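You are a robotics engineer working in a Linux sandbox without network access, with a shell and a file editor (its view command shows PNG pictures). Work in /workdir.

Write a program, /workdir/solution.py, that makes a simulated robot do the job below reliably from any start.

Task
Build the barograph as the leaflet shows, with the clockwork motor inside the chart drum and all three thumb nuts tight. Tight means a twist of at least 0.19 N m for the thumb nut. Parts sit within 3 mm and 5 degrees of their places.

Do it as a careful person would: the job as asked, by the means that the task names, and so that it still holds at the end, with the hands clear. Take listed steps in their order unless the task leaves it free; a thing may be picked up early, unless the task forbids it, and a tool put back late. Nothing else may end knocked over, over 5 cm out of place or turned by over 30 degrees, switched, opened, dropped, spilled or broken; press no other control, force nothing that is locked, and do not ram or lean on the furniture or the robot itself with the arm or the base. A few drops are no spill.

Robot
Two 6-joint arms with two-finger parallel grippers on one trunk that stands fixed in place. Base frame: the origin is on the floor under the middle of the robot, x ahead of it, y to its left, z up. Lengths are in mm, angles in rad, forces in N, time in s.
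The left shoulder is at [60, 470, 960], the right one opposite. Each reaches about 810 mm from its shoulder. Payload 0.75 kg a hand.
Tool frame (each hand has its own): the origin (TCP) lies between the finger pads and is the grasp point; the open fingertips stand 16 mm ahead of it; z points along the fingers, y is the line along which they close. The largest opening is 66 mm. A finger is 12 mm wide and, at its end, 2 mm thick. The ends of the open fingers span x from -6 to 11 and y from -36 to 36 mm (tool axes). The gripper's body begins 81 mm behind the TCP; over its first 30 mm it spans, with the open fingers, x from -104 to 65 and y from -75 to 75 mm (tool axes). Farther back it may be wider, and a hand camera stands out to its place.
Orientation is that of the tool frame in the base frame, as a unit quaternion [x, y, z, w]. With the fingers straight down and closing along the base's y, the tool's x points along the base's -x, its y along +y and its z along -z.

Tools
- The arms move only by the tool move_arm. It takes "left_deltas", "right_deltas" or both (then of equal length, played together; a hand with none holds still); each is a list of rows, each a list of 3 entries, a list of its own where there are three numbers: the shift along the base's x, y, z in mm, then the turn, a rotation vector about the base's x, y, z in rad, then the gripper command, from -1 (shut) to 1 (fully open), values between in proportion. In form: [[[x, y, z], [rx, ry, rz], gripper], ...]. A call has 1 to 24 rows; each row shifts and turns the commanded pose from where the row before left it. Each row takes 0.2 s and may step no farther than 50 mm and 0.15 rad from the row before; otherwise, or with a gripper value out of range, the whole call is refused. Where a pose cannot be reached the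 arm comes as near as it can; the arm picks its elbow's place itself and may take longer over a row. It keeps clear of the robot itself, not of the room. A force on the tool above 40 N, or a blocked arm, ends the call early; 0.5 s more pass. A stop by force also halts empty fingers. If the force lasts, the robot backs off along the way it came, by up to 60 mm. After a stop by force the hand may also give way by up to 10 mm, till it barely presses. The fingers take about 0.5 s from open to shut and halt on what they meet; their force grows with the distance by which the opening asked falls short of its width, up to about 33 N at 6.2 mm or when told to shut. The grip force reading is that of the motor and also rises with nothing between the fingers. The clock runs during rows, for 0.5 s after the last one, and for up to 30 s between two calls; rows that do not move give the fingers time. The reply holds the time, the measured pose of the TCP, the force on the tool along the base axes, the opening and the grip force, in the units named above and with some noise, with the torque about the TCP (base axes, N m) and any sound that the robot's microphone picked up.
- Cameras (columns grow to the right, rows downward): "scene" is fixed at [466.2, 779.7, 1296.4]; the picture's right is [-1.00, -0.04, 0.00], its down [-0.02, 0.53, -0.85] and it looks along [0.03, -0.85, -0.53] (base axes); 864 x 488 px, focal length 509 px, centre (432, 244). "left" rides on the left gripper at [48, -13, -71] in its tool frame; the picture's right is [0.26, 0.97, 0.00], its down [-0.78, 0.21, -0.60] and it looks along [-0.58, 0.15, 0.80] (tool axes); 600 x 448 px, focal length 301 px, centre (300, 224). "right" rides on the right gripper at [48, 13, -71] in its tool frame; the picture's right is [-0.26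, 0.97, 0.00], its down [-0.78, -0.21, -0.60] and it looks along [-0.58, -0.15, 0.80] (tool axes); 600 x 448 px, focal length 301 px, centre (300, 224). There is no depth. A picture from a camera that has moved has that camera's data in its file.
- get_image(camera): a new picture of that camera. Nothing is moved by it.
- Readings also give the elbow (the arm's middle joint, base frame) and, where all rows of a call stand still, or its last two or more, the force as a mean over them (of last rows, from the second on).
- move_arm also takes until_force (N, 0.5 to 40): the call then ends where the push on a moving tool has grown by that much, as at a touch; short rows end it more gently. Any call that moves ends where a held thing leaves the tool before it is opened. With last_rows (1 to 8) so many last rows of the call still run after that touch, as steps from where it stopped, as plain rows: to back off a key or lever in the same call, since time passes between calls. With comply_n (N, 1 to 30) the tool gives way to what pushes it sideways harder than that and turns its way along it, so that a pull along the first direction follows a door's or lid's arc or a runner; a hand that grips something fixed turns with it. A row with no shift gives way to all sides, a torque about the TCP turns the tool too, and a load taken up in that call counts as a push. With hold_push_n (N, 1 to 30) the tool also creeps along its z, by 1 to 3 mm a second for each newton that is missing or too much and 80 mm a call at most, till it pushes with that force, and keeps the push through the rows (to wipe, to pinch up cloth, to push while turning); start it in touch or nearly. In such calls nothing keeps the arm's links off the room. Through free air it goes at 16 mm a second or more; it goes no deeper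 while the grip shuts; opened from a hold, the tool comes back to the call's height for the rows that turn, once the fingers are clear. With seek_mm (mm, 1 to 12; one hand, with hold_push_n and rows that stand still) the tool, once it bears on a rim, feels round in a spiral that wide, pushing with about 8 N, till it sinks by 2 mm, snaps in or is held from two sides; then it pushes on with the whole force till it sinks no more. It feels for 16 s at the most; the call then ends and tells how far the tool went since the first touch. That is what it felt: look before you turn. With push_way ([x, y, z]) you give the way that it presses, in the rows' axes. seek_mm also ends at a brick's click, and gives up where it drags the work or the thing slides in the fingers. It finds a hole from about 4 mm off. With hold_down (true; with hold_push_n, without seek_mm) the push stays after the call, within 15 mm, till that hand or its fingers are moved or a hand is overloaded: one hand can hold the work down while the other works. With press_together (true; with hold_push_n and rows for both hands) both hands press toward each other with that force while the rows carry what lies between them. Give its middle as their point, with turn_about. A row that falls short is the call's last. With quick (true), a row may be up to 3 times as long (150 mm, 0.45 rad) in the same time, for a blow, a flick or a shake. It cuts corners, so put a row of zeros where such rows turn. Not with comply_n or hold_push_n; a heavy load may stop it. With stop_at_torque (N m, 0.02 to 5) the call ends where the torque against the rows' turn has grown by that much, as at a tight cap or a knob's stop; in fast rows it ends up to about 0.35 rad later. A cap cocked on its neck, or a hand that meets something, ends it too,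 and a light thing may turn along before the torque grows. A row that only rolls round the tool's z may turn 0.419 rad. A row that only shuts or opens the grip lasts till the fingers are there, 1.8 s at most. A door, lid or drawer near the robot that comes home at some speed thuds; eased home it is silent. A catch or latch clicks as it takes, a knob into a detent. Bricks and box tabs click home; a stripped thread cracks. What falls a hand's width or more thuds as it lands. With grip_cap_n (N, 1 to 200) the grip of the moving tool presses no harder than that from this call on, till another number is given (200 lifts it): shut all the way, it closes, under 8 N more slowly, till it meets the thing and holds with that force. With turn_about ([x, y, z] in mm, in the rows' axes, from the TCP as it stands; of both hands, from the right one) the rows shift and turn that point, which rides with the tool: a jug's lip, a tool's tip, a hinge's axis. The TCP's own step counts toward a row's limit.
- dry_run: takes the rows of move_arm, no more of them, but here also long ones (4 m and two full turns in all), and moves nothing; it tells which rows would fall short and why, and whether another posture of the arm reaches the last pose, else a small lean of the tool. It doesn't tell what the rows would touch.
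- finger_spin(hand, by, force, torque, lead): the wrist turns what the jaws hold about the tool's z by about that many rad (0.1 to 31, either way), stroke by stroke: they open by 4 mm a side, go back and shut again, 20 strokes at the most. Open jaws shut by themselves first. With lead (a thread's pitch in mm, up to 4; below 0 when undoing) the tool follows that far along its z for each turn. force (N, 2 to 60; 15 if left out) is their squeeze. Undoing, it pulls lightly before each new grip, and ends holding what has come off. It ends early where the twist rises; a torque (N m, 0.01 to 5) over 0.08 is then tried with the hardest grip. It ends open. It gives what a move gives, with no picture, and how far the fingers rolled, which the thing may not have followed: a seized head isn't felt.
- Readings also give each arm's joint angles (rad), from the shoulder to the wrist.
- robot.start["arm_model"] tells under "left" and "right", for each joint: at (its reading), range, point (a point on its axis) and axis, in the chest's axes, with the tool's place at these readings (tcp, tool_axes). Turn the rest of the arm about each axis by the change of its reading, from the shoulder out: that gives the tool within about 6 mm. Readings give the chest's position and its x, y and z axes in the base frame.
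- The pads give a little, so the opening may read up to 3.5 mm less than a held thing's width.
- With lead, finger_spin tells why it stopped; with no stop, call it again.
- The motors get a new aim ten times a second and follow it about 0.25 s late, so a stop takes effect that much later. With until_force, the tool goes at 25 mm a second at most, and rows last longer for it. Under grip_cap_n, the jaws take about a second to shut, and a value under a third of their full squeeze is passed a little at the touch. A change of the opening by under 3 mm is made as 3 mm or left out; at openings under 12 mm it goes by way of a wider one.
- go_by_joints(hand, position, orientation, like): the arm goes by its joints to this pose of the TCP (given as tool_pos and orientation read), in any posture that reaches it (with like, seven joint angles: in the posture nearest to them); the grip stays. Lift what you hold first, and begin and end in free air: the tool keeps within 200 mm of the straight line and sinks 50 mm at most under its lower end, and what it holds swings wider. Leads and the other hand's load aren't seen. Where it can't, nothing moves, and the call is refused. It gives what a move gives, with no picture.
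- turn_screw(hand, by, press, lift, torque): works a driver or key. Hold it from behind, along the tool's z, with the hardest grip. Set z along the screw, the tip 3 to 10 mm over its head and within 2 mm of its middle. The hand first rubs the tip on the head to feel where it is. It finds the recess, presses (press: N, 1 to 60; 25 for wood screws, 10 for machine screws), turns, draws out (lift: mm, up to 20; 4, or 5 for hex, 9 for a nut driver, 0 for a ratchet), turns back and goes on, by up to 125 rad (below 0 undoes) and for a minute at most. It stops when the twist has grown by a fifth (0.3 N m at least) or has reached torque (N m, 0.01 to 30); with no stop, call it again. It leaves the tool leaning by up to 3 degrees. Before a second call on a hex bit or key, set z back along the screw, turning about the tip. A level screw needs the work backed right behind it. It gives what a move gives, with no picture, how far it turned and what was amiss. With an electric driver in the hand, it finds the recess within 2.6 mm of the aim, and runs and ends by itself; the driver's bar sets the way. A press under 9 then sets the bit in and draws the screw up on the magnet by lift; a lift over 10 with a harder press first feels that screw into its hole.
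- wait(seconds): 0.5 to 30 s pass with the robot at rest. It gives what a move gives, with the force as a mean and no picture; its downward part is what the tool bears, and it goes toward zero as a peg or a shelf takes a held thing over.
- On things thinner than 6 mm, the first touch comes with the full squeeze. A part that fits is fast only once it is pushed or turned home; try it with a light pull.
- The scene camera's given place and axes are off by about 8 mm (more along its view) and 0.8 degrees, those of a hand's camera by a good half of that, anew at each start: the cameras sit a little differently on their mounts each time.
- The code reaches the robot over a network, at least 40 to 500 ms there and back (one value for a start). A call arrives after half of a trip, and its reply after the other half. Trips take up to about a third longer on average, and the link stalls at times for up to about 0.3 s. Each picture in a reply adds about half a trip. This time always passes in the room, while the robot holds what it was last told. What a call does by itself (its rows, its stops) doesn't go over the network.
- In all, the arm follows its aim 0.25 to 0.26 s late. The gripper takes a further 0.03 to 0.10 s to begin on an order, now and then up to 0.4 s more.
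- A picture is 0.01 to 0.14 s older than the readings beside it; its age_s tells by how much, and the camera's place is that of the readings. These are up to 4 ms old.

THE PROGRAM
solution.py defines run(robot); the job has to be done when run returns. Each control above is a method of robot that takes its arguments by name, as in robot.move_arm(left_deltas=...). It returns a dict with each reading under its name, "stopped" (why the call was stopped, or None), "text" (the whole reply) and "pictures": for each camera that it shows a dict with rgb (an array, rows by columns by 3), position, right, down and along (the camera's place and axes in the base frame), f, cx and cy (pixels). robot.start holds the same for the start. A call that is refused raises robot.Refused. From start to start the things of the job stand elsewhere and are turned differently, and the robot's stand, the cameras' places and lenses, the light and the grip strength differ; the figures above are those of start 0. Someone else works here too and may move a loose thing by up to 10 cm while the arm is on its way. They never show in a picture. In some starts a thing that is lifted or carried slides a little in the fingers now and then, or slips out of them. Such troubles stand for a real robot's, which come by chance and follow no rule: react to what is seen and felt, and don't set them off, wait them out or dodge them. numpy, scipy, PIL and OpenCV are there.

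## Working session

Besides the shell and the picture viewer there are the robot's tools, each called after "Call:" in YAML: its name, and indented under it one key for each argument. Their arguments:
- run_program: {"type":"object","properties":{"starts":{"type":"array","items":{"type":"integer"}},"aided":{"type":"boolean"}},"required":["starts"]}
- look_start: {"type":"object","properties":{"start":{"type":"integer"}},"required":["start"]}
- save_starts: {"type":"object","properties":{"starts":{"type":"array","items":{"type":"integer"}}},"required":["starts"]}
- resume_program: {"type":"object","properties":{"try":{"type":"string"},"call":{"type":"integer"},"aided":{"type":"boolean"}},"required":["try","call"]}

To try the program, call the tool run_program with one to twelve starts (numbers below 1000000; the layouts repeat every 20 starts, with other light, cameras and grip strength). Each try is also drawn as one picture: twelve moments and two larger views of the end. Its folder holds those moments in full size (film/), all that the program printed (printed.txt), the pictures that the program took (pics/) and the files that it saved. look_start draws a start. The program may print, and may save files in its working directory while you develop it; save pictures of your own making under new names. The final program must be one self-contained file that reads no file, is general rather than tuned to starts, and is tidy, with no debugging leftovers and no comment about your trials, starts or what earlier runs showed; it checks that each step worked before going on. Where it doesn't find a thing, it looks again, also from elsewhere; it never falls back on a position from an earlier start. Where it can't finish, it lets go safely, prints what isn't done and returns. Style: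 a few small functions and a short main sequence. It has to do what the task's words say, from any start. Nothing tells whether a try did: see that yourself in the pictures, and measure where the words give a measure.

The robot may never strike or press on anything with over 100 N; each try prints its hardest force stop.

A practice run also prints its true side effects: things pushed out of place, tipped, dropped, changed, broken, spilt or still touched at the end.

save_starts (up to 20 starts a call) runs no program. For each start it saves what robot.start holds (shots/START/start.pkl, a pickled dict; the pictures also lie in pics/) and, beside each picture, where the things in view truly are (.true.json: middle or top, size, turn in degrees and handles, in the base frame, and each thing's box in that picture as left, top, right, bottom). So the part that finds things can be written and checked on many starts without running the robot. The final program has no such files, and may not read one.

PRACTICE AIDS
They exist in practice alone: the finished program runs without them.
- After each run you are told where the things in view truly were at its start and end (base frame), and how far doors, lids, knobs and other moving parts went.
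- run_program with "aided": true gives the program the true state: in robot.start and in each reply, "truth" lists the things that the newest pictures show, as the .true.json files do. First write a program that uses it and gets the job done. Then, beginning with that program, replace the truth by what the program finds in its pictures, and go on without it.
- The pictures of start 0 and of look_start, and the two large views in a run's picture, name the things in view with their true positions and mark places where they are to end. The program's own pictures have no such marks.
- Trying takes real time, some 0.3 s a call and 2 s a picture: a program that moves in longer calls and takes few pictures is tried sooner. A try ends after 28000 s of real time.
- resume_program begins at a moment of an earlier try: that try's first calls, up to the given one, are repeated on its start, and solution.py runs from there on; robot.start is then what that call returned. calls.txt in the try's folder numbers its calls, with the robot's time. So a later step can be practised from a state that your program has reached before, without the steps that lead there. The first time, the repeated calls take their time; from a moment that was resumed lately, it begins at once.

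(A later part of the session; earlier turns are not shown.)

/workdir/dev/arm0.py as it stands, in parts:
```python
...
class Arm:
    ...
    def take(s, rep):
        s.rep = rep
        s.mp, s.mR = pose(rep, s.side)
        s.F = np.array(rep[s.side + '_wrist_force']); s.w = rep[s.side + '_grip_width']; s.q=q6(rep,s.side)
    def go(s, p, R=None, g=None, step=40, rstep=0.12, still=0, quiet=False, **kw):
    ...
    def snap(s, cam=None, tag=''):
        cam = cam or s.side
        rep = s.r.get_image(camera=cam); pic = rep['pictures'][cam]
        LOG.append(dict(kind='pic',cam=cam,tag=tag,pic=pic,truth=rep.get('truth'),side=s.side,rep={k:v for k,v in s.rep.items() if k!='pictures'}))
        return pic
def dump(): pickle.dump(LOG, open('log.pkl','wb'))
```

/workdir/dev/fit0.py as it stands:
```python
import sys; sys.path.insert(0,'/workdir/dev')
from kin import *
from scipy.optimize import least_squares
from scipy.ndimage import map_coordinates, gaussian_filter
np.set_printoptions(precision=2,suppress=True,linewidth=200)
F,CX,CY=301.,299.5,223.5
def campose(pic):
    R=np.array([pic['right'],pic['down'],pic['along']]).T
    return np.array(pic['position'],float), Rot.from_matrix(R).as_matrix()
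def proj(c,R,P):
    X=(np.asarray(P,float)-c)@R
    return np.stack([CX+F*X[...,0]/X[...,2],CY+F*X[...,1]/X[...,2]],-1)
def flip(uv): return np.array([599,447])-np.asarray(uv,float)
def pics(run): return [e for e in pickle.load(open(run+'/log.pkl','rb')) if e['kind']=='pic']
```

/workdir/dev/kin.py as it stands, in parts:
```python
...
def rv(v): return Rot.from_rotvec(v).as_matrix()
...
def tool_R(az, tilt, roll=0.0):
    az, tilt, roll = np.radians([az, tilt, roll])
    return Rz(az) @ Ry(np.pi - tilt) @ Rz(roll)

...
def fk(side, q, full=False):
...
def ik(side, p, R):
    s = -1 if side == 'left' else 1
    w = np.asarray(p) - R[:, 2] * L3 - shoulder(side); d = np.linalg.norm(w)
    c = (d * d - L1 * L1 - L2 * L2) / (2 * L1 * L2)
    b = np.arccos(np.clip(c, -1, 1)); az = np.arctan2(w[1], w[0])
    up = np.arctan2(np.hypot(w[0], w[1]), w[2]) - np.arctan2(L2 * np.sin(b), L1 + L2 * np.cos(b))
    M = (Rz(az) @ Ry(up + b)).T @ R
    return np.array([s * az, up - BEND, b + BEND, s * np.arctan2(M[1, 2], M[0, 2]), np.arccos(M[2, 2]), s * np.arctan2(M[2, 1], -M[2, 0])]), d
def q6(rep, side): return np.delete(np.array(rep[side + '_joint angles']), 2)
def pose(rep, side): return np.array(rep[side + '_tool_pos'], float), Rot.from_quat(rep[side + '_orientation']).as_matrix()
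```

View /tmp/m.png

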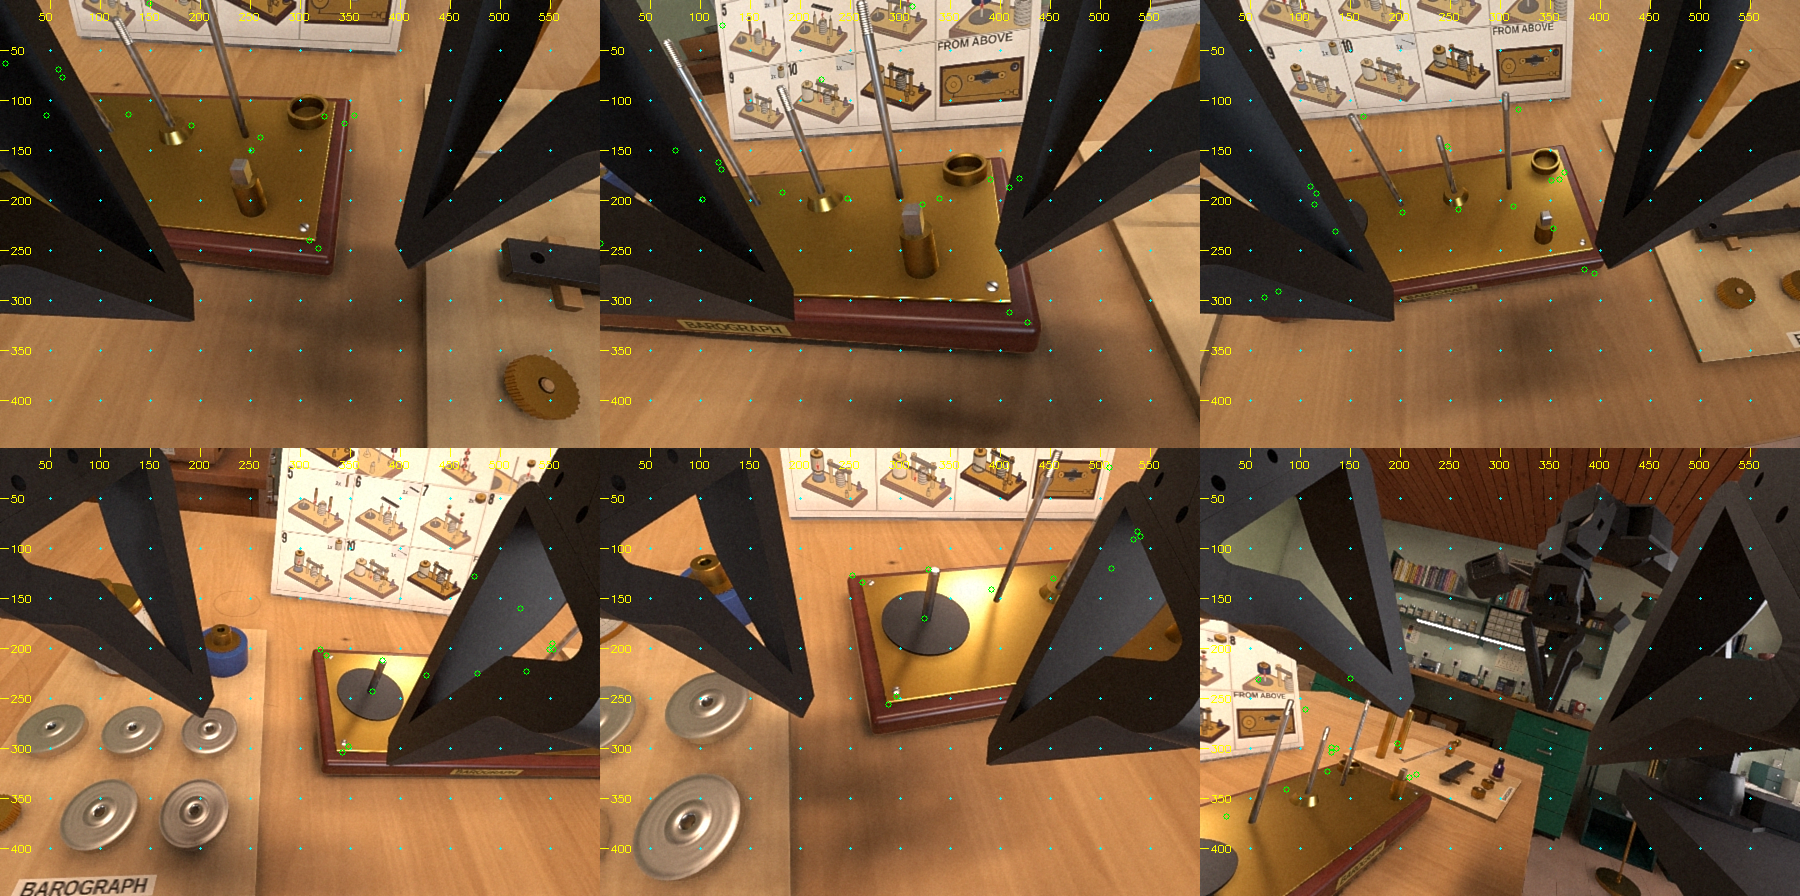

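```bash
cd /workdir; cat > dev/t.py <<'E'
from fit0 import *
P=pics('runs/004_start0')
P3=pickle.load(open('runs/003_start0/log.pkl','rb'))
obs={
15:dict(pfr=(410.3,301.3),pbr=(390.3,158.7),sfr=(391.7,285.7),Af=(157,203),At=(66.3,39.7),Bt=(180.3,86.3),Bc=(220.7,193),Cf=(299.3,197),well=(364.3,163.7),ten=(312,207),postf=(321.3,266.3)),
16:dict(pbr=(360,149),pfr=(392,250),sfr=(382,242),Af=(200,204),At=(152,114),Bt=(239,136),Bc=(254,193),Cf=(309,188),Ct=(305,93),well=(345,158),ten=(346,214),postf=(343,236)),
14:dict(pbr=(335,100),pfr=(316,240),sfr=(304,229),Bt=(120,20),Bc=(172,126),Cf=(245,135),well=(307,105),ten=(239,163),postf=(252,206)),
29:dict(pbl=(261,127),pfl=(288,254),sbl=(271,135),sfl=(296,243),Df=(328,172),Dt=(334,121),Af=(397,153),At=(457,3)),
23:dict(pbl=(324,206),pfl=(337,303),sbl=(331,210),sfl=(344,294),Df=(372,243),Dt=(382,214)),
31:dict(At=(90,253),Af=(52,374),Bt=(126,280),Bc=(109,347),Ct=(167,254),Cf=(144,333),pfr=(223,349),ten=(202,323),postf=(198,350),well=(149,313)),
}
g0=dict(pw=150,pd=68,zp=766,sw=143,sd=61,uA=-38,vA=20,zA=884,zB=852,zc=774,uD=-105,vD=0,zD=810,uw=128,vw=46,zw=776,up=107,vp=-48,zt=815)
K=list(g0)
def W(u,v,z): return np.array([592+v,-50-u,z])
def pts(g):
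    return dict(pfr=W(g['pw'],-g['pd'],g['zp']),pbr=W(g['pw'],g['pd'],g['zp']),pfl=W(-g['pw'],-g['pd'],g['zp']),pbl=W(-g['pw'],g['pd'],g['zp']),
     sfr=W(g['sw'],-g['sd'],g['zp']+1),sfl=W(-g['sw'],-g['sd'],g['zp']+1),sbl=W(-g['sw'],g['sd'],g['zp']+1),
     Af=W(g['uA'],g['vA'],g['zp']),At=W(g['uA'],g['vA'],g['zA']),Bt=W(g['uA']+60,g['vA'],g['zB']),Bc=W(g['uA']+60,g['vA'],g['zc']),Cf=W(g['uA']+120,g['vA'],g['zp']),Ct=W(g['uA']+120,g['vA'],g['zA']),
     Df=W(g['uD'],g['vD'],g['zp']+2),Dt=W(g['uD'],g['vD'],g['zD']),well=W(g['uw'],g['vw'],g['zw']),ten=W(g['up'],g['vp'],g['zt']),postf=W(g['up'],g['vp'],g['zp']))
def res(x):
    g=dict(zip(K,x[:len(K)]+list(g0.values()))); p=pts(g); r=[x[:len(K)]/10,[(g['zA']-884)*10]]
    for j,(i,o) in enumerate(obs.items()):
        d=x[len(K)+6*j:][:6]; c,R=campose(P[i]['pic'])
        r+=[d[:3]/20,d[3:]/.2]+[flip(proj(c+d[:3],rv(d[3:])@R,p[k]))-o[k] for k in o]
    return np.concatenate(r)
s=least_squares(res,np.zeros(len(K)+6*len(obs)),loss='soft_l1')
print({k:round(g0[k]+v,1) for k,v in zip(K,s.x.tolist())}, np.sqrt(np.mean(s.fun**2)))
out={}
for j,i in enumerate(obs):
    d=s.x[len(K)+6*j:][:6]; c,R=campose(P[i]['pic']); p,Rt=pose(P[i]['rep'],P[i]['cam']); out[i]=d
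    print(i,P[i]['cam'],'cam',d[:3],'rot',np.degrees(d[3:]),'tcp',c+d[:3]+rv(d[3:])@(p-c)-p,'rot in tool',np.degrees(Rt.T@d[3:]),q6(P[i]['rep'],P[i]['cam']))
pickle.dump(out,open('/tmp/init.pkl','wb'))
E
python3 dev/t.py
```

```text
{'pw': 152.1, 'pd': 69.1, 'zp': 768.4, 'sw': 144.4, 'sd': 61.0, 'uA': -34.4, 'vA': 19.3, 'zA': 884.0, 'zB': 851.4, 'zc': 774.8, 'uD': -104.8, 'vD': 3.9, 'zD': 818.1, 'uw': 131.6, 'vw': 48.4, 'zw': 777.4, 'up': 108.7, 'vp': -47.9, 'zt': 807.7} 0.8812798648715612
15 right cam [ 2.03 -6.27  2.2 ] rot [ 3.46  3.13 -6.57] tcp [  1.58 -10.36   0.01] rot in tool [-2.35  0.9   7.65] [ 0.64  0.6   1.5  -0.04  0.73  0.13]
16 right cam [-2.45 -8.82  4.98] rot [ 3.41  3.1  -3.27] tcp [-6.5  -7.27  2.22] rot in tool [-3.9   2.41  3.3 ] [0.75 0.68 0.92 0.   1.54 0.57]
14 right cam [-0.31 -4.1   4.02] rot [ 3.22  2.61 -6.25] tcp [-2.17 -5.1   2.64] rot in tool [-4.18  0.58  6.2 ] [0.57 0.63 1.34 0.01 1.18 0.04]
29 left cam [-10.54   5.56  14.04] rot [-2.67  0.18  3.24] tcp [-10.02   4.99  14.51] rot in tool [ 2.4  -1.18 -3.23] [0.71 0.82 0.95 0.01 1.36 0.19]
23 left cam [-18.06  -1.69  23.45] rot [-0.98  0.14  3.45] tcp [-17.74   0.89  23.43] rot in tool [ 0.41 -0.21 -3.56] [ 0.7   0.46  1.35 -0.06  1.19  0.37]
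31 left cam [-12.4   21.06  13.  ] rot [-3.52  1.77  3.77] tcp [-6.78 21.9  17.86] rot in tool [-1.86 -3.68 -3.57] [ 0.5   0.3   1.86  1.18  0.88 -1.82]
```

```bash
cd /workdir; cat dev/kin.py dev/arm0.py > solution.py; cat >> solution.py <<'E'
def goq(A,q,**kw):
    p,R=fk(A.side,q); return A.go(p,R,**kw)
def run(robot):
    rng=np.random.default_rng(1)
    R = Arm(robot, 'right'); L = Arm(robot, 'left')
    L.go([330,330,1030], tool_R(-20, 10))
    R.go([450,-250,1000], tool_R(20, 30))
    # friction steps
    R.go([600,-90,960], tool_R(20,45))
    q0=ik('right',R.p,R.R)[0]
    for j,amp in enumerate([.002,.008,.008,.008,.008,.008]):
        q=q0.copy(); out=[]
        for s in [1]*5+[-1]*10+[1]*10+[-1]*5:
            q[j]+=s*amp; goq(R,q,quiet=True); out.append(1000*(ik('right',R.mp,R.mR)[0]-q0)[j])
        print(j,np.round(out,1).tolist())
    for k in range(3):
        R.take(robot.wait(seconds=3)); print('wait',R.mp,R.F)
    for A,sg in ((R,1),(L,-1)):
        base=np.array([450,-50-sg*90,900.])
        A.go(base+[0,0,80],tool_R(sg*25,25)); A.go(base,tool_R(sg*25,25)); A.snap(tag='base')
        q0=ik(A.side,A.p,A.R)[0]
        for j in range(6):
            for s in (1,-1):
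                q=q0.copy(); q[j]+=s*[.05,.06,.07,.15,.12,.15][j]; goq(A,q,quiet=True); goq(A,q0,quiet=True); A.snap(tag=f'hy{j}{s:+d}')
        n=0
        while n<22:
            p=np.array([rng.uniform(380,540),-50-sg*rng.uniform(-30,260),rng.uniform(850,1000)])
            az=np.degrees(np.arctan2(-50-p[1],650-p[0]))+rng.uniform(-10,10)+sg*8
            t=np.degrees(np.arctan2(np.hypot(600-p[0],p[1]+50)+50,p[2]+50-790))-36+rng.uniform(-8,8)
            Rr=tool_R(az,t,rng.uniform(-10,10)); q,d=ik(A.side,p,Rr)
            if d>595 or q[4]<.25 or p[0]>490 and p[2]<900: continue
            A.go(p,Rr,quiet=True); A.snap(tag='rnd'); n+=1
        if sg>0:
            for p,az,t in [([560,-90,930],20,45),([600,-80,915],20,45),([605,-80,925],35,45),([600,-25,935],35,55),([600,-135,930],10,45)]:
                A.go(p,tool_R(az,t)); A.snap(tag='ins')
        A.go([400,-sg*300,1030], tool_R(0, 10))
    dump()
E
```

```text
(no output)
```

Call:
run_program:
  starts: [0,12,3]
  aided: false

```text
start 0: the program ran to its end; ended at 318 s after 364 calls; force stops 0; side effects: none; picture: runs/005_start0/film.png
truly, at the start (base frame, mm): aneroid capsule middle [478.0, 215.0, 754.0], turned -89.0 degrees; aneroid capsule middle [477.0, 285.0, 754.0], turned -89.0 degrees; aneroid capsule middle [553.0, 216.0, 754.0], turned -89.0 degrees; aneroid capsule middle [552.0, 286.0, 754.0], turned -89.0 degrees; aneroid capsule middle [552.0, 356.0, 754.0], turned -89.0 degrees; brass pillar middle [672.0, -322.0, 794.0], turned -93.0 degrees; brass pillar middle [669.0, -382.0, 794.0], turned -93.0 degrees; cross beam middle [529.0, -379.0, 760.0], turned -93.0 degrees; clockwork motor middle [658.0, 217.0, 772.0], turned -89.0 degrees; chart drum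 middle [657.0, 327.0, 796.0], turned -89.0 degrees; pen arm middle [595.0, -398.0, 770.0], turned -93.0 degrees; ink bottle middle [460.0, -445.0, 771.0], turned -93.0 degrees; thumb nut middle [468.0, -310.0, 755.0], turned -93.0 degrees; thumb nut middle [464.0, -370.0, 755.0], turned -93.0 degrees; thumb nut middle [477.0, 358.0, 755.0], turned -89.0 degrees; barograph plinth middle [592.0, -50.0, 812.0], turned -90.0 degrees
truly, at the end (base frame, mm): aneroid capsule middle [478.0, 215.0, 754.0], turned -89.0 degrees; aneroid capsule middle [477.0, 285.0, 754.0], turned -89.0 degrees; aneroid capsule middle [553.0, 216.0, 754.0], turned -89.0 degrees; aneroid capsule middle [552.0, 286.0, 754.0], turned -89.0 degrees; aneroid capsule middle [552.0, 356.0, 754.0], turned -89.0 degrees; brass pillar middle [672.0, -322.0, 794.0], turned -93.0 degrees; brass pillar middle [669.0, -382.0, 794.0], turned -93.0 degrees; cross beam middle [529.0, -379.0, 760.0], turned -93.0 degrees; clockwork motor middle [658.0, 217.0, 772.0], turned -89.0 degrees; chart drum middle [657.0, 327.0, 796.0], turned -89.0 degrees; pen arm middle [595.0, -398.0, 770.0], turned -93.0 degrees; ink bottle middle [460.0, -445.0, 771.0], turned -93.0 degrees; thumb nut middle [468.0, -310.0, 755.0], turned -93.0 degrees; thumb nut middle [464.0, -370.0, 755.0], turned -93.0 degrees; thumb nut middle [477.0, 358.0, 755.0], turned -89.0 degrees; barograph drum board middle [572.0, 281.0, 752.0], turned -89.0 degrees
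.2, -0.0, -0.0, -3.6]
1 [-7.0, 0.6, 11.2, 20.3, 23.7, 23.6, 22.5, 23.9, 22.8, 22.7, 23.9, 18.3, 13.1, 7.6, -0.8, -0.6, -0.8, -0.3, -0.2, -0.8, -0.2, 4.5, 12.6, 19.8, 27.4, 28.2, 26.8, 27.8, 27.6, 27.4]
2 [17.2, 27.5, 36.6, 40.6, 56.1, 53.2, 49.5, 36.2, 36.7, 30.3, 18.4, 16.2, -5.9, -10.7, -13.7, -12.7, -9.9, 1.8, 9.7, 9.6, 20.8, 24.7, 29.9, 36.5, 47.2, 49.0, 48.1, 37.3, 27.6, 20.4]
3 [27.3, 32.9, 42.8, 50.9, 60.8, 62.7, 53.3, 43.3, 32.9, 21.9, 18.4, 8.4, 1.9, 1.3, -12.6, -12.6, -11.3, 2.4, 2.1, 18.5, 18.5, 35.0, 35.0, 50.2, 50.1, 53.4, 52.0, 43.8, 41.8, 20.6]
4 [-13.8, -4.6, 3.6, 18.0, 25.2, 23.4, 17.2, -1.5, -3.1, -10.4, -12.8, -27.0, -28.6, -36.1, -45.3, -48.9, -44.6, -38.3, -30.2, -24.2, -9.9, -0.1, 5.8, 4.8, 22.9, 20.6, 15.6, 10.0, -5.1, -14.0]
5 [-19.0, 0.3, -0.5, 13.1, 12.1, 8.3, 3.8, -5.2, -7.3, -17.7, -24.5, -36.1, -50.8, -47.1, -65.6, -63.4, -48.7, -40.4, -40.4, -25.6, -13.8, -13.8, -4.8, 3.8, 12.9, 12.5, 17.3, -0.9, -13.8, -22.7]
wait [597.8 -90.9 935.5] [ 6.9  6.1 -1.2]
wait [597.8 -90.9 935.5] [ 7.8  6.7 -1.8]
wait [597.8 -90.9 935.5] [ 7.1  6.5 -1.6]
right cmd [ 450. -140.  980.] d 475 err [  3.2   0.2 -10.6] dq [ -8.  22.  -0.  11. -13. -13.] F [9.5 8.2 0.1] w 65.9 None t 167.7
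right cmd [ 450. -140.  900.] d 447 err [-0.1  0.2  8.4] dq [ -4. -18.  -0.  19.   4. -20.] F [1.7 1.  4. ] w 65.9 None t 168.7
right cmd [560. -90. 930.] d 507 err [-4.1 -3.2 -0.5] dq [ -6. -19.  33.  26. -23. -22.] F [-9.9 -8.6  0.9] w 65.9 None t 240.8
right cmd [600. -80. 915.] d 540 err [-4.8 -1.1 -0.7] dq [ -2. -18.  33.  22. -19. -17.] F [-11.5  -9.8   0. ] w 65.9 None t 242.0
right cmd [605. -80. 925.] d 540 err [ -4.8  -1.7 -13.1] dq [ -2.   6.  22.  30.  -3. -29.] F [-8.7 -5.  -1.8] w 65.9 None t 243.3
right cmd [600. -25. 935.] d 544 err [-4.  -2.7 -3.7] dq [ -5. -11.  22.  62.   2. -53.] F [-11.9 -10.5   0.6] w 65.9 None t 244.5
right cmd [ 600. -135.  930.] d 519 err [ -2.3   1.7 -21.7] dq [ -3.  28.  11.  27. -26. -26.] F [12.7  8.2 -3.3] w 65.9 None t 246.1
right cmd [ 400. -300. 1030.] d 440 err [ 0.   5.2 -2.4] dq [11. 11. -5.  2. -2.  9.] F [10.   5.6  0.7] w 65.9 None t 248.4
left cmd [450.  40. 980.] d 542 err [-1.4  3.9 -1. ] dq [ -9. -14.  23.  21.  -9. -14.] F [-7.9 11.1 -3.8] w 65.9 None t 250.6
left cmd [450.  40. 900.] d 518 err [2.2 0.4 4.4] dq [ -8.  -7.  -3.  19.  -2. -18.] F [ 2.6 -1.8  3.3] w 65.9 None t 251.7
left cmd [ 400.  300. 1030.] d 440 err [ 4.8 -4.3 -3.5] dq [  2.  25. -19.   3.  -1.  -6.] F [ 8.9 -4.9  2.7] w 65.9 None t 317.5

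start 12: the program ran to its end; ended at 403 s after 364 calls; force stops 0; side effects: none; picture: runs/005_start12/film.png
truly, at the start (base frame, mm): aneroid capsule middle [470.0, 212.0, 754.0], turned -90.0 degrees; aneroid capsule middle [470.0, 282.0, 754.0], turned -90.0 degrees; aneroid capsule middle [545.0, 212.0, 754.0], turned -90.0 degrees; aneroid capsule middle [545.0, 282.0, 754.0], turned -90.0 degrees; aneroid capsule middle [545.0, 352.0, 754.0], turned -90.0 degrees; brass pillar middle [655.0, -292.0, 794.0], turned -86.0 degrees; brass pillar middle [660.0, -352.0, 794.0], turned -86.0 degrees; cross beam middle [521.0, -367.0, 760.0], turned -86.0 degrees; clockwork motor middle [650.0, 212.0, 772.0], turned -90.0 degrees; chart drum middle [650.0, 322.0, 796.0], turned -90.0 degrees; pen arm middle [589.0, -377.0, 770.0], turned -86.0 degrees; ink bottle middle [461.0, -442.0, 771.0], turned -86.0 degrees; thumb nut middle [451.0, -307.0, 755.0], turned -86.0 degrees; thumb nut middle [455.0, -367.0, 755.0], turned -86.0 degrees; thumb nut middle [470.0, 355.0, 755.0], turned -90.0 degrees; barograph plinth middle [592.0, -50.0, 812.0], turned -90.0 degrees
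truly, at the end (base frame, mm): aneroid capsule middle [470.0, 212.0, 754.0], turned -90.0 degrees; aneroid capsule middle [470.0, 282.0, 754.0], turned -90.0 degrees; aneroid capsule middle [545.0, 212.0, 754.0], turned -90.0 degrees; aneroid capsule middle [545.0, 282.0, 754.0], turned -90.0 degrees; aneroid capsule middle [545.0, 352.0, 754.0], turned -90.0 degrees; brass pillar middle [655.0, -292.0, 794.0], turned -86.0 degrees; brass pillar middle [660.0, -352.0, 794.0], turned -86.0 degrees; cross beam middle [521.0, -367.0, 760.0], turned -86.0 degrees; clockwork motor middle [650.0, 212.0, 772.0], turned -90.0 degrees; chart drum middle [650.0, 322.0, 796.0], turned -90.0 degrees; pen arm middle [589.0, -377.0, 770.0], turned -86.0 degrees; ink bottle middle [461.0, -442.0, 771.0], turned -86.0 degrees; thumb nut middle [451.0, -307.0, 755.0], turned -86.0 degrees; thumb nut middle [455.0, -367.0, 755.0], turned -86.0 degrees; thumb nut middle [470.0, 355.0, 755.0], turned -90.0 degrees; barograph drum board middle [565.0, 277.0, 752.0], turned -90.0 degrees
, 3.9, 3.9, 2.7, 0.4, -1.1]
1 [-3.8, 2.7, 9.7, 22.7, 30.3, 30.5, 31.3, 30.8, 31.9, 31.6, 22.7, 14.0, 6.2, -1.0, -5.4, -7.4, -7.0, -6.7, -6.7, -6.0, -6.2, 4.8, 9.8, 15.1, 28.3, 27.3, 27.8, 28.6, 28.9, 28.0]
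2 [21.4, 25.4, 34.3, 48.9, 56.0, 55.9, 52.1, 43.6, 38.1, 27.0, 27.0, 17.1, 8.1, -2.5, -14.3, -10.6, -9.6, 3.5, 8.4, 20.0, 27.4, 29.1, 35.1, 53.4, 53.7, 53.5, 52.5, 40.8, 33.7, 34.3]
3 [30.3, 35.9, 47.3, 54.8, 55.3, 63.4, 53.9, 41.5, 29.7, 15.8, 17.1, 7.2, -3.9, -12.8, -16.0, -19.9, -8.4, 2.9, 13.9, 14.6, 25.2, 27.7, 46.8, 53.7, 51.7, 54.0, 49.0, 31.3, 31.3, 16.8]
4 [-6.6, -4.0, 0.5, 16.7, 22.4, 22.4, 13.2, 3.5, 3.2, -4.8, -25.0, -24.8, -30.0, -41.0, -49.3, -47.4, -47.5, -32.8, -27.4, -17.1, -13.0, -13.8, -0.2, 11.3, 14.1, 18.8, 11.0, 11.8, -2.0, -20.7]
5 [-20.0, -2.1, 1.8, 5.7, 13.5, 13.1, 3.5, 5.7, 5.5, -13.2, -22.6, -22.6, -39.3, -39.3, -39.4, -39.4, -47.2, -46.9, -32.1, -17.3, -21.5, -2.0, 1.2, 22.2, 30.1, 13.5, 13.8, 2.1, -1.0, -7.3]
wait [597.3 -90.1 935.6] [ 1.3  0.4 -3.6]
wait [597.3 -90.1 935.6] [ 1.5  0.5 -3.8]
wait [597.3 -90.1 935.6] [ 0.5  1.2 -4.5]
right cmd [ 450. -140.  980.] d 475 err [  5.8  -0.3 -11.3] dq [-15.  29.  -9.  20. -10. -18.] F [8.2 7.9 0.7] w 65.9 None t 208.6
right cmd [ 450. -140.  900.] d 447 err [ 0.2 -3.2  6. ] dq [-12. -20.  11.  28.  -5. -33.] F [2.4 1.7 3.6] w 65.9 None t 209.8
right cmd [560. -90. 930.] d 507 err [-3.7 -2.9 -0.6] dq [ -7. -17.  28.  32. -19. -28.] F [-9.1 -8.8 -0.1] w 65.9 None t 302.2
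right cmd [600. -80. 915.] d 540 err [-5.3  0.1 -3. ] dq [  2. -13.  33.   5. -20.   1.] F [-11.3  -9.7  -0.5] w 65.9 None t 303.9
right cmd [605. -80. 925.] d 540 err [ -4.2  -1.6 -16.2] dq [ -4.  13.  19.  43.  -4. -40.] F [-1.3 -2.2 -1.2] w 65.9 None t 305.9
right cmd [600. -25. 935.] d 544 err [-3.4 -3.2 -5.7] dq [ -6.  -7.  21.  68.   2. -64.] F [-10.3 -10.1   1.2] w 65.9 None t 307.7
right cmd [ 600. -135.  930.] d 519 err [ -1.7   0.7 -23.1] dq [ -3.  31.  11.  14. -24. -15.] F [12.1  8.7 -2.9] w 65.9 None t 310.0
right cmd [ 400. -300. 1030.] d 440 err [ 2.8  2.6 -2.3] dq [ -2.  15. -10.   9.  -2.  -1.] F [8.4 4.7 2.3] w 65.9 None t 312.8
left cmd [450.  40. 980.] d 542 err [-3.7  5.   1.5] dq [ -7. -21.  26.  22.   0. -16.] F [-6.6  9.3 -3. ] w 65.9 None t 315.2
left cmd [450.  40. 900.] d 518 err [-2.4  2.5  5.9] dq [ -5. -21.  15.  21.   0. -19.] F [ 1.  -1.7  2.8] w 65.9 None t 316.4
left cmd [ 400.  300. 1030.] d 440 err [ 1.3 -2.9 -5.4] dq [ 3. 15. -0.  4. -7. -5.] F [ 7.7 -4.5  1.1] w 65.9 None t 402.8

start 3: the program ran to its end; ended at 289 s after 364 calls; force stops 0; side effects: none; picture: runs/005_start3/film.png
truly, at the start (base frame, mm): aneroid capsule middle [479.0, 193.0, 754.0], turned -87.0 degrees; aneroid capsule middle [475.0, 263.0, 754.0], turned -87.0 degrees; aneroid capsule middle [554.0, 197.0, 754.0], turned -87.0 degrees; aneroid capsule middle [550.0, 267.0, 754.0], turned -87.0 degrees; aneroid capsule middle [546.0, 337.0, 754.0], turned -87.0 degrees; brass pillar middle [668.0, -312.0, 794.0], turned -95.0 degrees; brass pillar middle [663.0, -372.0, 794.0], turned -95.0 degrees; cross beam middle [523.0, -364.0, 760.0], turned -95.0 degrees; clockwork motor middle [658.0, 202.0, 772.0], turned -87.0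 degrees; chart drum middle [652.0, 312.0, 796.0], turned -87.0 degrees; pen arm middle [588.0, -385.0, 770.0], turned -95.0 degrees; ink bottle middle [452.0, -428.0, 771.0], turned -95.0 degrees; thumb nut middle [464.0, -294.0, 755.0], turned -95.0 degrees; thumb nut middle [459.0, -354.0, 755.0], turned -95.0 degrees; thumb nut middle [471.0, 336.0, 755.0], turned -87.0 degrees; barograph plinth middle [592.0, -50.0, 812.0], turned -90.0 degrees
truly, at the end (base frame, mm): aneroid capsule middle [479.0, 193.0, 754.0], turned -87.0 degrees; aneroid capsule middle [475.0, 263.0, 754.0], turned -87.0 degrees; aneroid capsule middle [554.0, 197.0, 754.0], turned -87.0 degrees; aneroid capsule middle [550.0, 267.0, 754.0], turned -87.0 degrees; aneroid capsule middle [546.0, 337.0, 754.0], turned -87.0 degrees; brass pillar middle [668.0, -312.0, 794.0], turned -95.0 degrees; brass pillar middle [663.0, -372.0, 794.0], turned -95.0 degrees; cross beam middle [523.0, -364.0, 760.0], turned -95.0 degrees; clockwork motor middle [658.0, 202.0, 772.0], turned -87.0 degrees; chart drum middle [652.0, 312.0, 796.0], turned -87.0 degrees; pen arm middle [588.0, -385.0, 770.0], turned -95.0 degrees; ink bottle middle [452.0, -428.0, 771.0], turned -95.0 degrees; thumb nut middle [464.0, -294.0, 755.0], turned -95.0 degrees; thumb nut middle [459.0, -354.0, 755.0], turned -95.0 degrees; thumb nut middle [471.0, 336.0, 755.0], turned -87.0 degrees; barograph drum board middle [570.0, 263.0, 752.0], turned -87.0 degrees
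.4, 0.1, -2.2]
1 [-1.2, 11.3, 18.4, 23.3, 27.7, 27.4, 27.3, 27.6, 27.3, 28.1, 28.3, 20.8, 12.0, 9.2, -5.9, -8.5, -9.1, -7.9, -7.3, -8.3, -2.0, 9.5, 12.4, 22.2, 31.8, 31.3, 30.5, 31.1, 31.1, 32.4]
2 [14.1, 20.1, 28.3, 38.0, 51.7, 51.8, 35.7, 32.3, 22.6, 11.9, 0.5, -0.4, -1.1, -6.9, -20.5, -22.0, -17.1, -9.4, -1.2, 5.9, 15.2, 16.6, 25.3, 31.5, 42.9, 41.5, 40.7, 39.1, 25.5, 14.7]
3 [38.0, 33.9, 49.3, 56.5, 60.2, 64.0, 56.9, 41.7, 37.0, 35.8, 17.4, 17.4, 0.4, -5.6, -5.2, -5.3, -0.0, 4.4, 11.6, 23.2, 32.6, 39.1, 51.0, 62.5, 63.8, 54.8, 50.6, 35.5, 37.4, 21.4]
4 [-0.4, -1.7, 9.4, 21.8, 33.5, 29.5, 25.5, 14.4, 4.6, -3.4, -6.6, -17.4, -27.3, -35.7, -43.3, -45.2, -39.8, -30.0, -21.8, -10.6, -1.5, -2.0, 10.1, 20.8, 32.9, 35.7, 18.5, 15.6, 7.9, -4.2]
5 [-6.0, -7.4, -5.9, 7.5, 11.7, 10.1, -1.5, -14.3, -13.3, -23.4, -30.2, -42.0, -52.5, -53.2, -63.4, -63.4, -54.3, -48.5, -45.7, -32.2, -26.3, -12.8, -6.9, -1.0, 11.1, 11.8, 7.6, -2.1, -12.0, -18.0]
wait [598.6 -91.8 934.9] [ 1.8  1.4 -2.7]
wait [598.6 -91.8 934.9] [ 1.9  0.9 -2.7]
wait [598.6 -91.8 934.9] [ 1.1  1.8 -2.5]
right cmd [ 450. -140.  980.] d 475 err [  5.8   1.6 -10.2] dq [-11.  32. -16.  17.  -6. -20.] F [9.1 7.8 0.2] w 65.9 None t 154.4
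right cmd [ 450. -140.  900.] d 447 err [ 1.6 -0.2  8.7] dq [ -8. -14.  -9.  25.  12. -30.] F [1.4 1.7 4.2] w 65.9 None t 155.4
right cmd [560. -90. 930.] d 507 err [-2.9 -2.  -0.4] dq [ -4. -13.  22.  19. -15. -20.] F [-9.5 -9.9 -0.5] w 65.9 None t 219.9
right cmd [600. -80. 915.] d 540 err [-5.9 -0.3  0.1] dq [  0. -21.  35.  23. -19. -20.] F [-11.3  -9.4  -1. ] w 65.9 None t 220.9
right cmd [605. -80. 925.] d 540 err [ -3.9  -1.3 -10.2] dq [ -3.   5.  15.  34.   2. -33.] F [-9.8 -6.1 -2. ] w 65.9 None t 222.2
right cmd [600. -25. 935.] d 544 err [-3.2 -4.  -3.9] dq [ -9. -11.  24.  83.  -1. -83.] F [-10.6  -9.2   0.9] w 65.9 None t 223.2
right cmd [ 600. -135.  930.] d 519 err [ -1.    2.7 -21. ] dq [ -2.  34.  -0.  25. -19. -29.] F [11.2  8.8 -3. ] w 65.9 None t 224.6
right cmd [ 400. -300. 1030.] d 440 err [ 1.2  4.9 -1.1] dq [  6.  12. -11.   7.   0.   3.] F [6.6 4.5 1.4] w 65.9 None t 226.8
left cmd [450.  40. 980.] d 542 err [-2.6  6.2 -2.3] dq [  0. -15.  31. -11.  -1.   6.] F [-9.1 11.5 -2.8] w 65.9 None t 229.0
left cmd [450.  40. 900.] d 518 err [-1.1  3.6  5.1] dq [  1. -15.   9. -12.  11.  10.] F [ 1.4 -1.5  3.9] w 65.9 None t 229.9
left cmd [ 400.  300. 1030.] d 440 err [ 2.7 -2.6 -6.1] dq [ 12.  29. -15. -19.  11.  14.] F [ 8.9 -4.3  2.2] w 65.9 None t 288.6
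```

```bash
cd /workdir; cat > dev/t.py <<'E'
from fit0 import *
np.set_printoptions(precision=1,suppress=True,linewidth=200)
L=[e for e in pickle.load(open('runs/005_start0/log.pkl','rb')) if e['kind']=='move'][2:183]
q0=ik('right',L[0]['p'],L[0]['R'])[0]
for i,e in enumerate(L[:76]):
    p,R=pose(e['rep'],'right'); q=ik('right',p,R)[0]; qc=ik('right',e['p'],e['R'])[0]
    if i%30 in range(0,18): print(i,1000*(qc-q0),1000*(q-q0),(1000*(q6(e['rep'],'right')-q0)).round(),p-L[0]['p'],e['rep']['right_wrist_force'])
E
python3 dev/t.py
```

```text
0 [0. 0. 0. 0. 0. 0.] [ -6.8 -21.2  39.4  26.5 -20.5 -20.7] [ -6. -18.  37.  27. -18. -22.] [-4.1 -3.7 -1.6] [-12.1, -9.3, -1.9]
1 [ 2. -0.  0.  0.  0.  0.] [ -4.5 -13.6  24.1  25.5 -14.6 -20.4] [ -4. -11.  21.  25. -12. -20.] [-2.9 -1.4 -0.7] [-11.5, -10.0, -1.9]
2 [ 4. -0.  0.  0.  0.  0.] [ -3.4 -12.8  21.3  27.7 -12.8 -25.4] [ -2. -11.  21.  25. -12. -24.] [-3.2 -0.5 -0.3] [-9.2, -8.3, -1.2]
3 [ 6.  0. -0. -0.  0.  0.] [ -1.8 -12.9  22.5  25.5 -13.3 -22.3] [ -1. -11.  21.  25. -12. -24.] [-3.8  0.1 -0.6] [-10.0, -8.7, -0.2]
4 [ 8.  0. -0.  0. -0. -0.] [  1.4 -13.1  22.   23.8 -11.8 -20.7] [  1. -11.  21.  25. -12. -24.] [-4.9  1.5 -0.4] [-9.9, -8.3, -0.8]
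5 [10.  0.  0.  0.  0. -0.] [  3.7 -12.2  22.7  20.7 -12.6 -16.1] [  5. -10.  21.  22. -12. -19.] [-5.6  2.5 -1.1] [-9.3, -8.3, 0.3]
6 [ 8.  0. -0.  0. -0. -0.] [  3.7 -12.2  22.7  20.7 -12.6 -16.1] [  5. -10.  21.  22. -12. -19.] [-5.6  2.5 -1.1] [-8.1, -7.1, -0.1]
7 [ 6.  0. -0. -0.  0.  0.] [  3.5 -12.6  23.4  21.9 -13.1 -19. ] [  5. -10.  21.  22. -12. -20.] [-5.7  2.5 -1.1] [-10.2, -7.8, -0.7]
8 [ 4. -0.  0.  0.  0.  0.] [  0.8 -12.3  23.   26.8 -12.6 -24.8] [  1. -10.  21.  25. -12. -24.] [-5.   1.4 -1.4] [-11.0, -8.3, -0.8]
9 [ 2. -0.  0.  0.  0.  0.] [ -1.2 -12.   22.3  26.6 -11.7 -26.9] [ -1. -10.  21.  27. -12. -27.] [-4.2  0.3 -1.4] [-10.4, -7.3, 0.0]
10 [ 0. -0.  0.  0.  0. -0.] [ -4.1 -12.1  22.9  29.3 -13.1 -31. ] [ -4. -10.  21.  29. -12. -31.] [-3.3 -0.9 -1.5] [-8.3, -6.3, 0.2]
11 [-2.  0. -0.  0.  0. -0.] [ -5.5  -9.4  20.   23.   -9.5 -22.7] [ -6.  -8.  19.  24. -11. -24.] [-2.1 -2.3 -2.2] [-12.5, -10.0, -1.0]
12 [-4.  0.  0. -0.  0.  0.] [ -5.6  -7.8  15.5  22.5  -8.4 -23.1] [ -6.  -6.  14.  22.  -7. -24.] [-1.4 -2.  -1.5] [-12.4, -10.4, -2.2]
13 [-6.  0. -0.  0. -0. -0.] [ -9.2  -7.8  16.9  25.4 -10.9 -27.7] [ -8.  -6.  14.  24.  -7. -26.] [-0.3 -3.5 -1.9] [-9.8, -6.8, 0.3]
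14 [-8.  0.  0.  0.  0.  0.] [-12.1  -7.8  15.9  27.4  -8.2 -30.4] [-11.  -6.  14.  27.  -7. -31.] [ 0.6 -5.2 -1.9] [-6.9, -6.5, 0.4]
15 [-10.  -0.   0.   0.   0.  -0.] [-13.3  -8.4  17.4  28.2 -10.  -27.3] [-13.  -6.  14.  27.  -7. -27.] [ 0.9 -5.7 -1.9] [-5.3, -3.5, 1.0]
16 [-8.  0.  0.  0.  0.  0.] [-12.7  -7.3  15.4  22.8  -8.9 -17.1] [-13.  -6.  14.  24.  -7. -20.] [ 1.3 -5.7 -1.7] [-3.6, -3.9, 1.0]
17 [-6.  0. -0.  0. -0. -0.] [-13.1  -7.2  15.2  29.6  -9.3 -30.3] [-13.  -6.  14.  29.  -7. -31.] [ 1.  -5.3 -1.9] [-8.1, -6.1, -0.1]
30 [ 0. -0.  0.  0.  0. -0.] [ -3.6  -8.1  17.6  27.4 -13.2 -29.5] [ -2.  -5.  12.  29.  -9. -31.] [-2.5 -0.1 -1.8] [-4.3, -2.6, 1.5]
31 [ 0.  8.  0.  0.  0. -0.] [ -4.   -7.   18.   22.8 -21.6 -21.4] [ -4.  -5.  16.  25. -19. -26.] [-1.4  0.4 -1.5] [-0.2, -1.1, 2.1]
32 [ 0. 16.  0. -0. -0.  0.] [ -4.1   0.6  18.5  25.4 -18.3 -22. ] [ -4.   2.  16.  27. -16. -24.] [-1.9  0.  -7.2] [-4.5, -4.0, 0.3]
33 [ 0. 24.  0.  0.  0.  0.] [ -4.4  11.2  16.2  22.1 -15.2 -21.6] [ -4.  13.  16.  22. -16. -22.] [ -1.5  -0.6 -13.4] [-1.6, -0.9, 3.1]
34 [ 0. 32.  0.  0.  0.  0.] [ -4.2  20.3  18.4  24.1 -11.8 -22.8] [ -4.  22.  16.  25.  -9. -24.] [ -2.5  -1.2 -20.8] [-10.8, -8.8, -1.6]
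35 [ 0. 40.  0. -0.  0.  0.] [ -4.2  23.7  19.6  19.6 -20.8 -18.1] [ -4.  25.  16.  22. -18. -20.] [ -1.7  -0.5 -22.3] [3.1, 2.8, 4.8]
36 [ 0. 32.  0.  0.  0.  0.] [ -4.3  23.6  16.7  25.5  -8.6 -23.9] [ -4.  25.  14.  25.  -9. -26.] [ -2.6  -1.4 -22.7] [-13.0, -9.8, -1.1]
37 [ 0. 24.  0.  0.  0.  0.] [ -4.3  22.5  19.2  22.7 -14.6 -21.2] [ -4.  25.  14.  24. -11. -24.] [ -2.3  -1.1 -22.2] [0.2, 0.5, 0.6]
38 [ 0. 16.  0. -0. -0.  0.] [ -3.8  23.9  15.7  23.1  -6.6 -22.4] [ -4.  25.  14.  25.  -7. -26.] [ -2.6  -1.5 -22.6] [-8.5, -6.5, -4.5]
39 [ 0.  8.  0.  0.  0. -0.] [ -4.2  22.8  18.3  25.1  -9.3 -23.3] [ -4.  25.  14.  27.  -7. -26.] [ -2.8  -1.5 -22.7] [-5.8, -5.1, -3.7]
40 [ 0. -0.  0.  0.  0. -0.] [ -4.5  22.7  18.   25.5  -9.1 -23.9] [ -4.  25.  14.  25.  -7. -22.] [ -2.7  -1.6 -22.6] [1.9, 2.5, -1.7]
41 [ 0. -8.  0.  0.  0.  0.] [ -4.   23.9  15.5  21.1  -5.9 -17.3] [ -4.  25.  14.  22.  -7. -20.] [ -2.4  -1.8 -22.5] [3.3, 2.5, -3.6]
42 [  0. -16.   0.  -0.  -0.   0.] [ -3.6  18.3  15.5  21.7 -13.2 -21.6] [ -4.  20.  12.  24. -12. -24.] [ -1.9  -0.5 -18. ] [4.3, 2.7, -4.6]
43 [  0. -24.   0.   0.   0.   0.] [ -3.7  13.1  14.6  24.7  -8.1 -21. ] [ -4.  15.  12.  27.  -7. -24.] [ -2.3  -0.8 -14.9] [1.2, 0.4, -3.3]
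44 [  0. -32.   0.   0.   0.   0.] [ -3.6   7.6  13.   21.5  -6.4 -20.7] [ -4.   9.  12.  22.  -7. -22.] [ -1.9  -1.  -10.7] [2.0, 1.1, -4.5]
45 [  0. -40.  -0.   0.   0.  -0.] [ -4.1  -0.8  14.1  20.5  -8.3 -19.4] [ -4.   1.  12.  22.  -7. -20.] [-1.6 -1.2 -5.4] [2.3, 0.2, -4.5]
46 [  0. -32.   0.   0.   0.   0.] [ -3.9  -0.6  13.9  18.8 -13.9 -19.8] [ -4.   1.  12.  20. -12. -20.] [-1.1 -0.4 -4.7] [8.2, 6.5, -2.0]
47 [  0. -24.   0.   0.   0.   0.] [ -4.1  -0.8  14.3  22.3 -10.4 -20.4] [ -4.   1.  12.  24.  -9. -22.] [-1.6 -0.8 -5.3] [-0.7, -0.9, -3.6]
60 [ 0. -0.  0.  0.  0. -0.] [ -4.3  27.4  13.6  30.7  -9.3 -28.9] [ -4.  29.  12.  31.  -9. -29.] [ -2.5  -0.5 -24. ] [-4.3, -3.6, -4.8]
61 [ 0. -0.  8.  0.  0. -0.] [ -4.1  26.6  17.2  22.4 -14.2 -22.8] [ -4.  29.  14.  25. -11. -26.] [ -2.1  -0.9 -24.1] [11.8, 9.3, 0.1]
62 [ 0. -0. 16. -0. -0.  0.] [ -4.7  27.   27.5  27.7 -15.  -26.4] [ -4.  29.  26.  24. -14. -24.] [ -4.   -2.1 -28.8] [12.8, 10.3, -0.1]
63 [ 0. -0. 24.  0.  0.  0.] [ -4.5  26.5  36.6  25.2 -15.7 -23.2] [ -4.  29.  33.  24. -14. -24.] [ -5.4  -3.4 -32.1] [12.9, 10.7, -1.0]
64 [ 0. -0. 32. -0.  0.  0.] [ -4.3  27.3  40.6  25.9 -15.6 -24.5] [ -4.  29.  38.  24. -14. -24.] [ -6.3  -3.8 -34.3] [11.8, 9.6, -1.2]
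65 [ 0. -0. 40. -0.  0.  0.] [ -4.7  26.4  56.1  24.8 -20.2 -22.8] [ -4.  29.  52.  24. -18. -22.] [ -8.4  -5.7 -39.6] [8.8, 7.3, -1.9]
66 [ 0. -0. 32. -0.  0.  0.] [ -3.8  27.1  53.2  23.4  -8.9 -21.1] [ -4.  29.  51.  25. -11. -24.] [ -9.1  -6.5 -40. ] [2.5, 1.9, -4.1]
67 [ 0. -0. 24.  0.  0.  0.] [ -4.2  26.9  49.5  20.7 -14.  -17.6] [ -4.  29.  47.  20. -14. -19.] [ -7.6  -5.7 -37.7] [-2.1, -2.9, -4.8]
68 [ 0. -0. 16. -0. -0.  0.] [ -4.5  27.5  36.2  22.4  -9.  -22.3] [ -4.  29.  35.  20.  -7. -20.] [ -5.7  -4.5 -33.2] [6.0, 4.6, -2.3]
69 [ 0. -0.  8.  0.  0. -0.] [ -3.9  26.9  36.7  20.1 -12.7 -19.6] [ -4.  29.  35.  22. -12. -22.] [ -5.5  -3.9 -32.5] [-1.3, -1.1, -4.7]
70 [ 0. -0.  0.  0.  0. -0.] [ -4.3  26.7  30.3  20.6 -13.8 -19.1] [ -4.  29.  28.  22. -11. -20.] [ -4.2  -3.  -29.6] [2.8, 0.6, -4.0]
71 [ 0. -0. -8.  0.  0.  0.] [ -3.7  27.1  18.4  18.1 -13.4 -17.3] [ -4.  29.  16.  22. -11. -20.] [ -2.2  -1.3 -24.8] [-2.0, -2.9, -5.1]
72 [  0.  -0. -16.  -0.  -0.   0.] [ -4.1  26.6  16.2  14.4 -16.9 -13.3] [ -4.  29.  12.  18. -12. -17.] [ -1.1  -1.  -23. ] [-0.5, -0.8, -4.1]
73 [  0.  -0. -24.   0.   0.   0.] [ -4.2  27.7  -5.9  21.5  -7.8 -20.8] [ -4.  29.  -7.  20.  -7. -20.] [  1.3   1.2 -15.8] [-2.6, -2.4, -5.1]
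74 [  0.  -0. -32.   0.   0.   0.] [ -3.8  27.8 -10.7  23.3  -6.5 -22.7] [ -4.  29. -12.  24.  -7. -24.] [  1.7   2.  -14. ] [-0.4, -0.1, -3.5]
75 [  0.   0. -40.   0.   0.  -0.] [ -3.4  27.3 -13.7  13.  -13.9  -9.1] [ -4.  29. -17.  17. -12. -13.] [  3.4   2.8 -11.1] [2.2, 2.2, -2.0]
```

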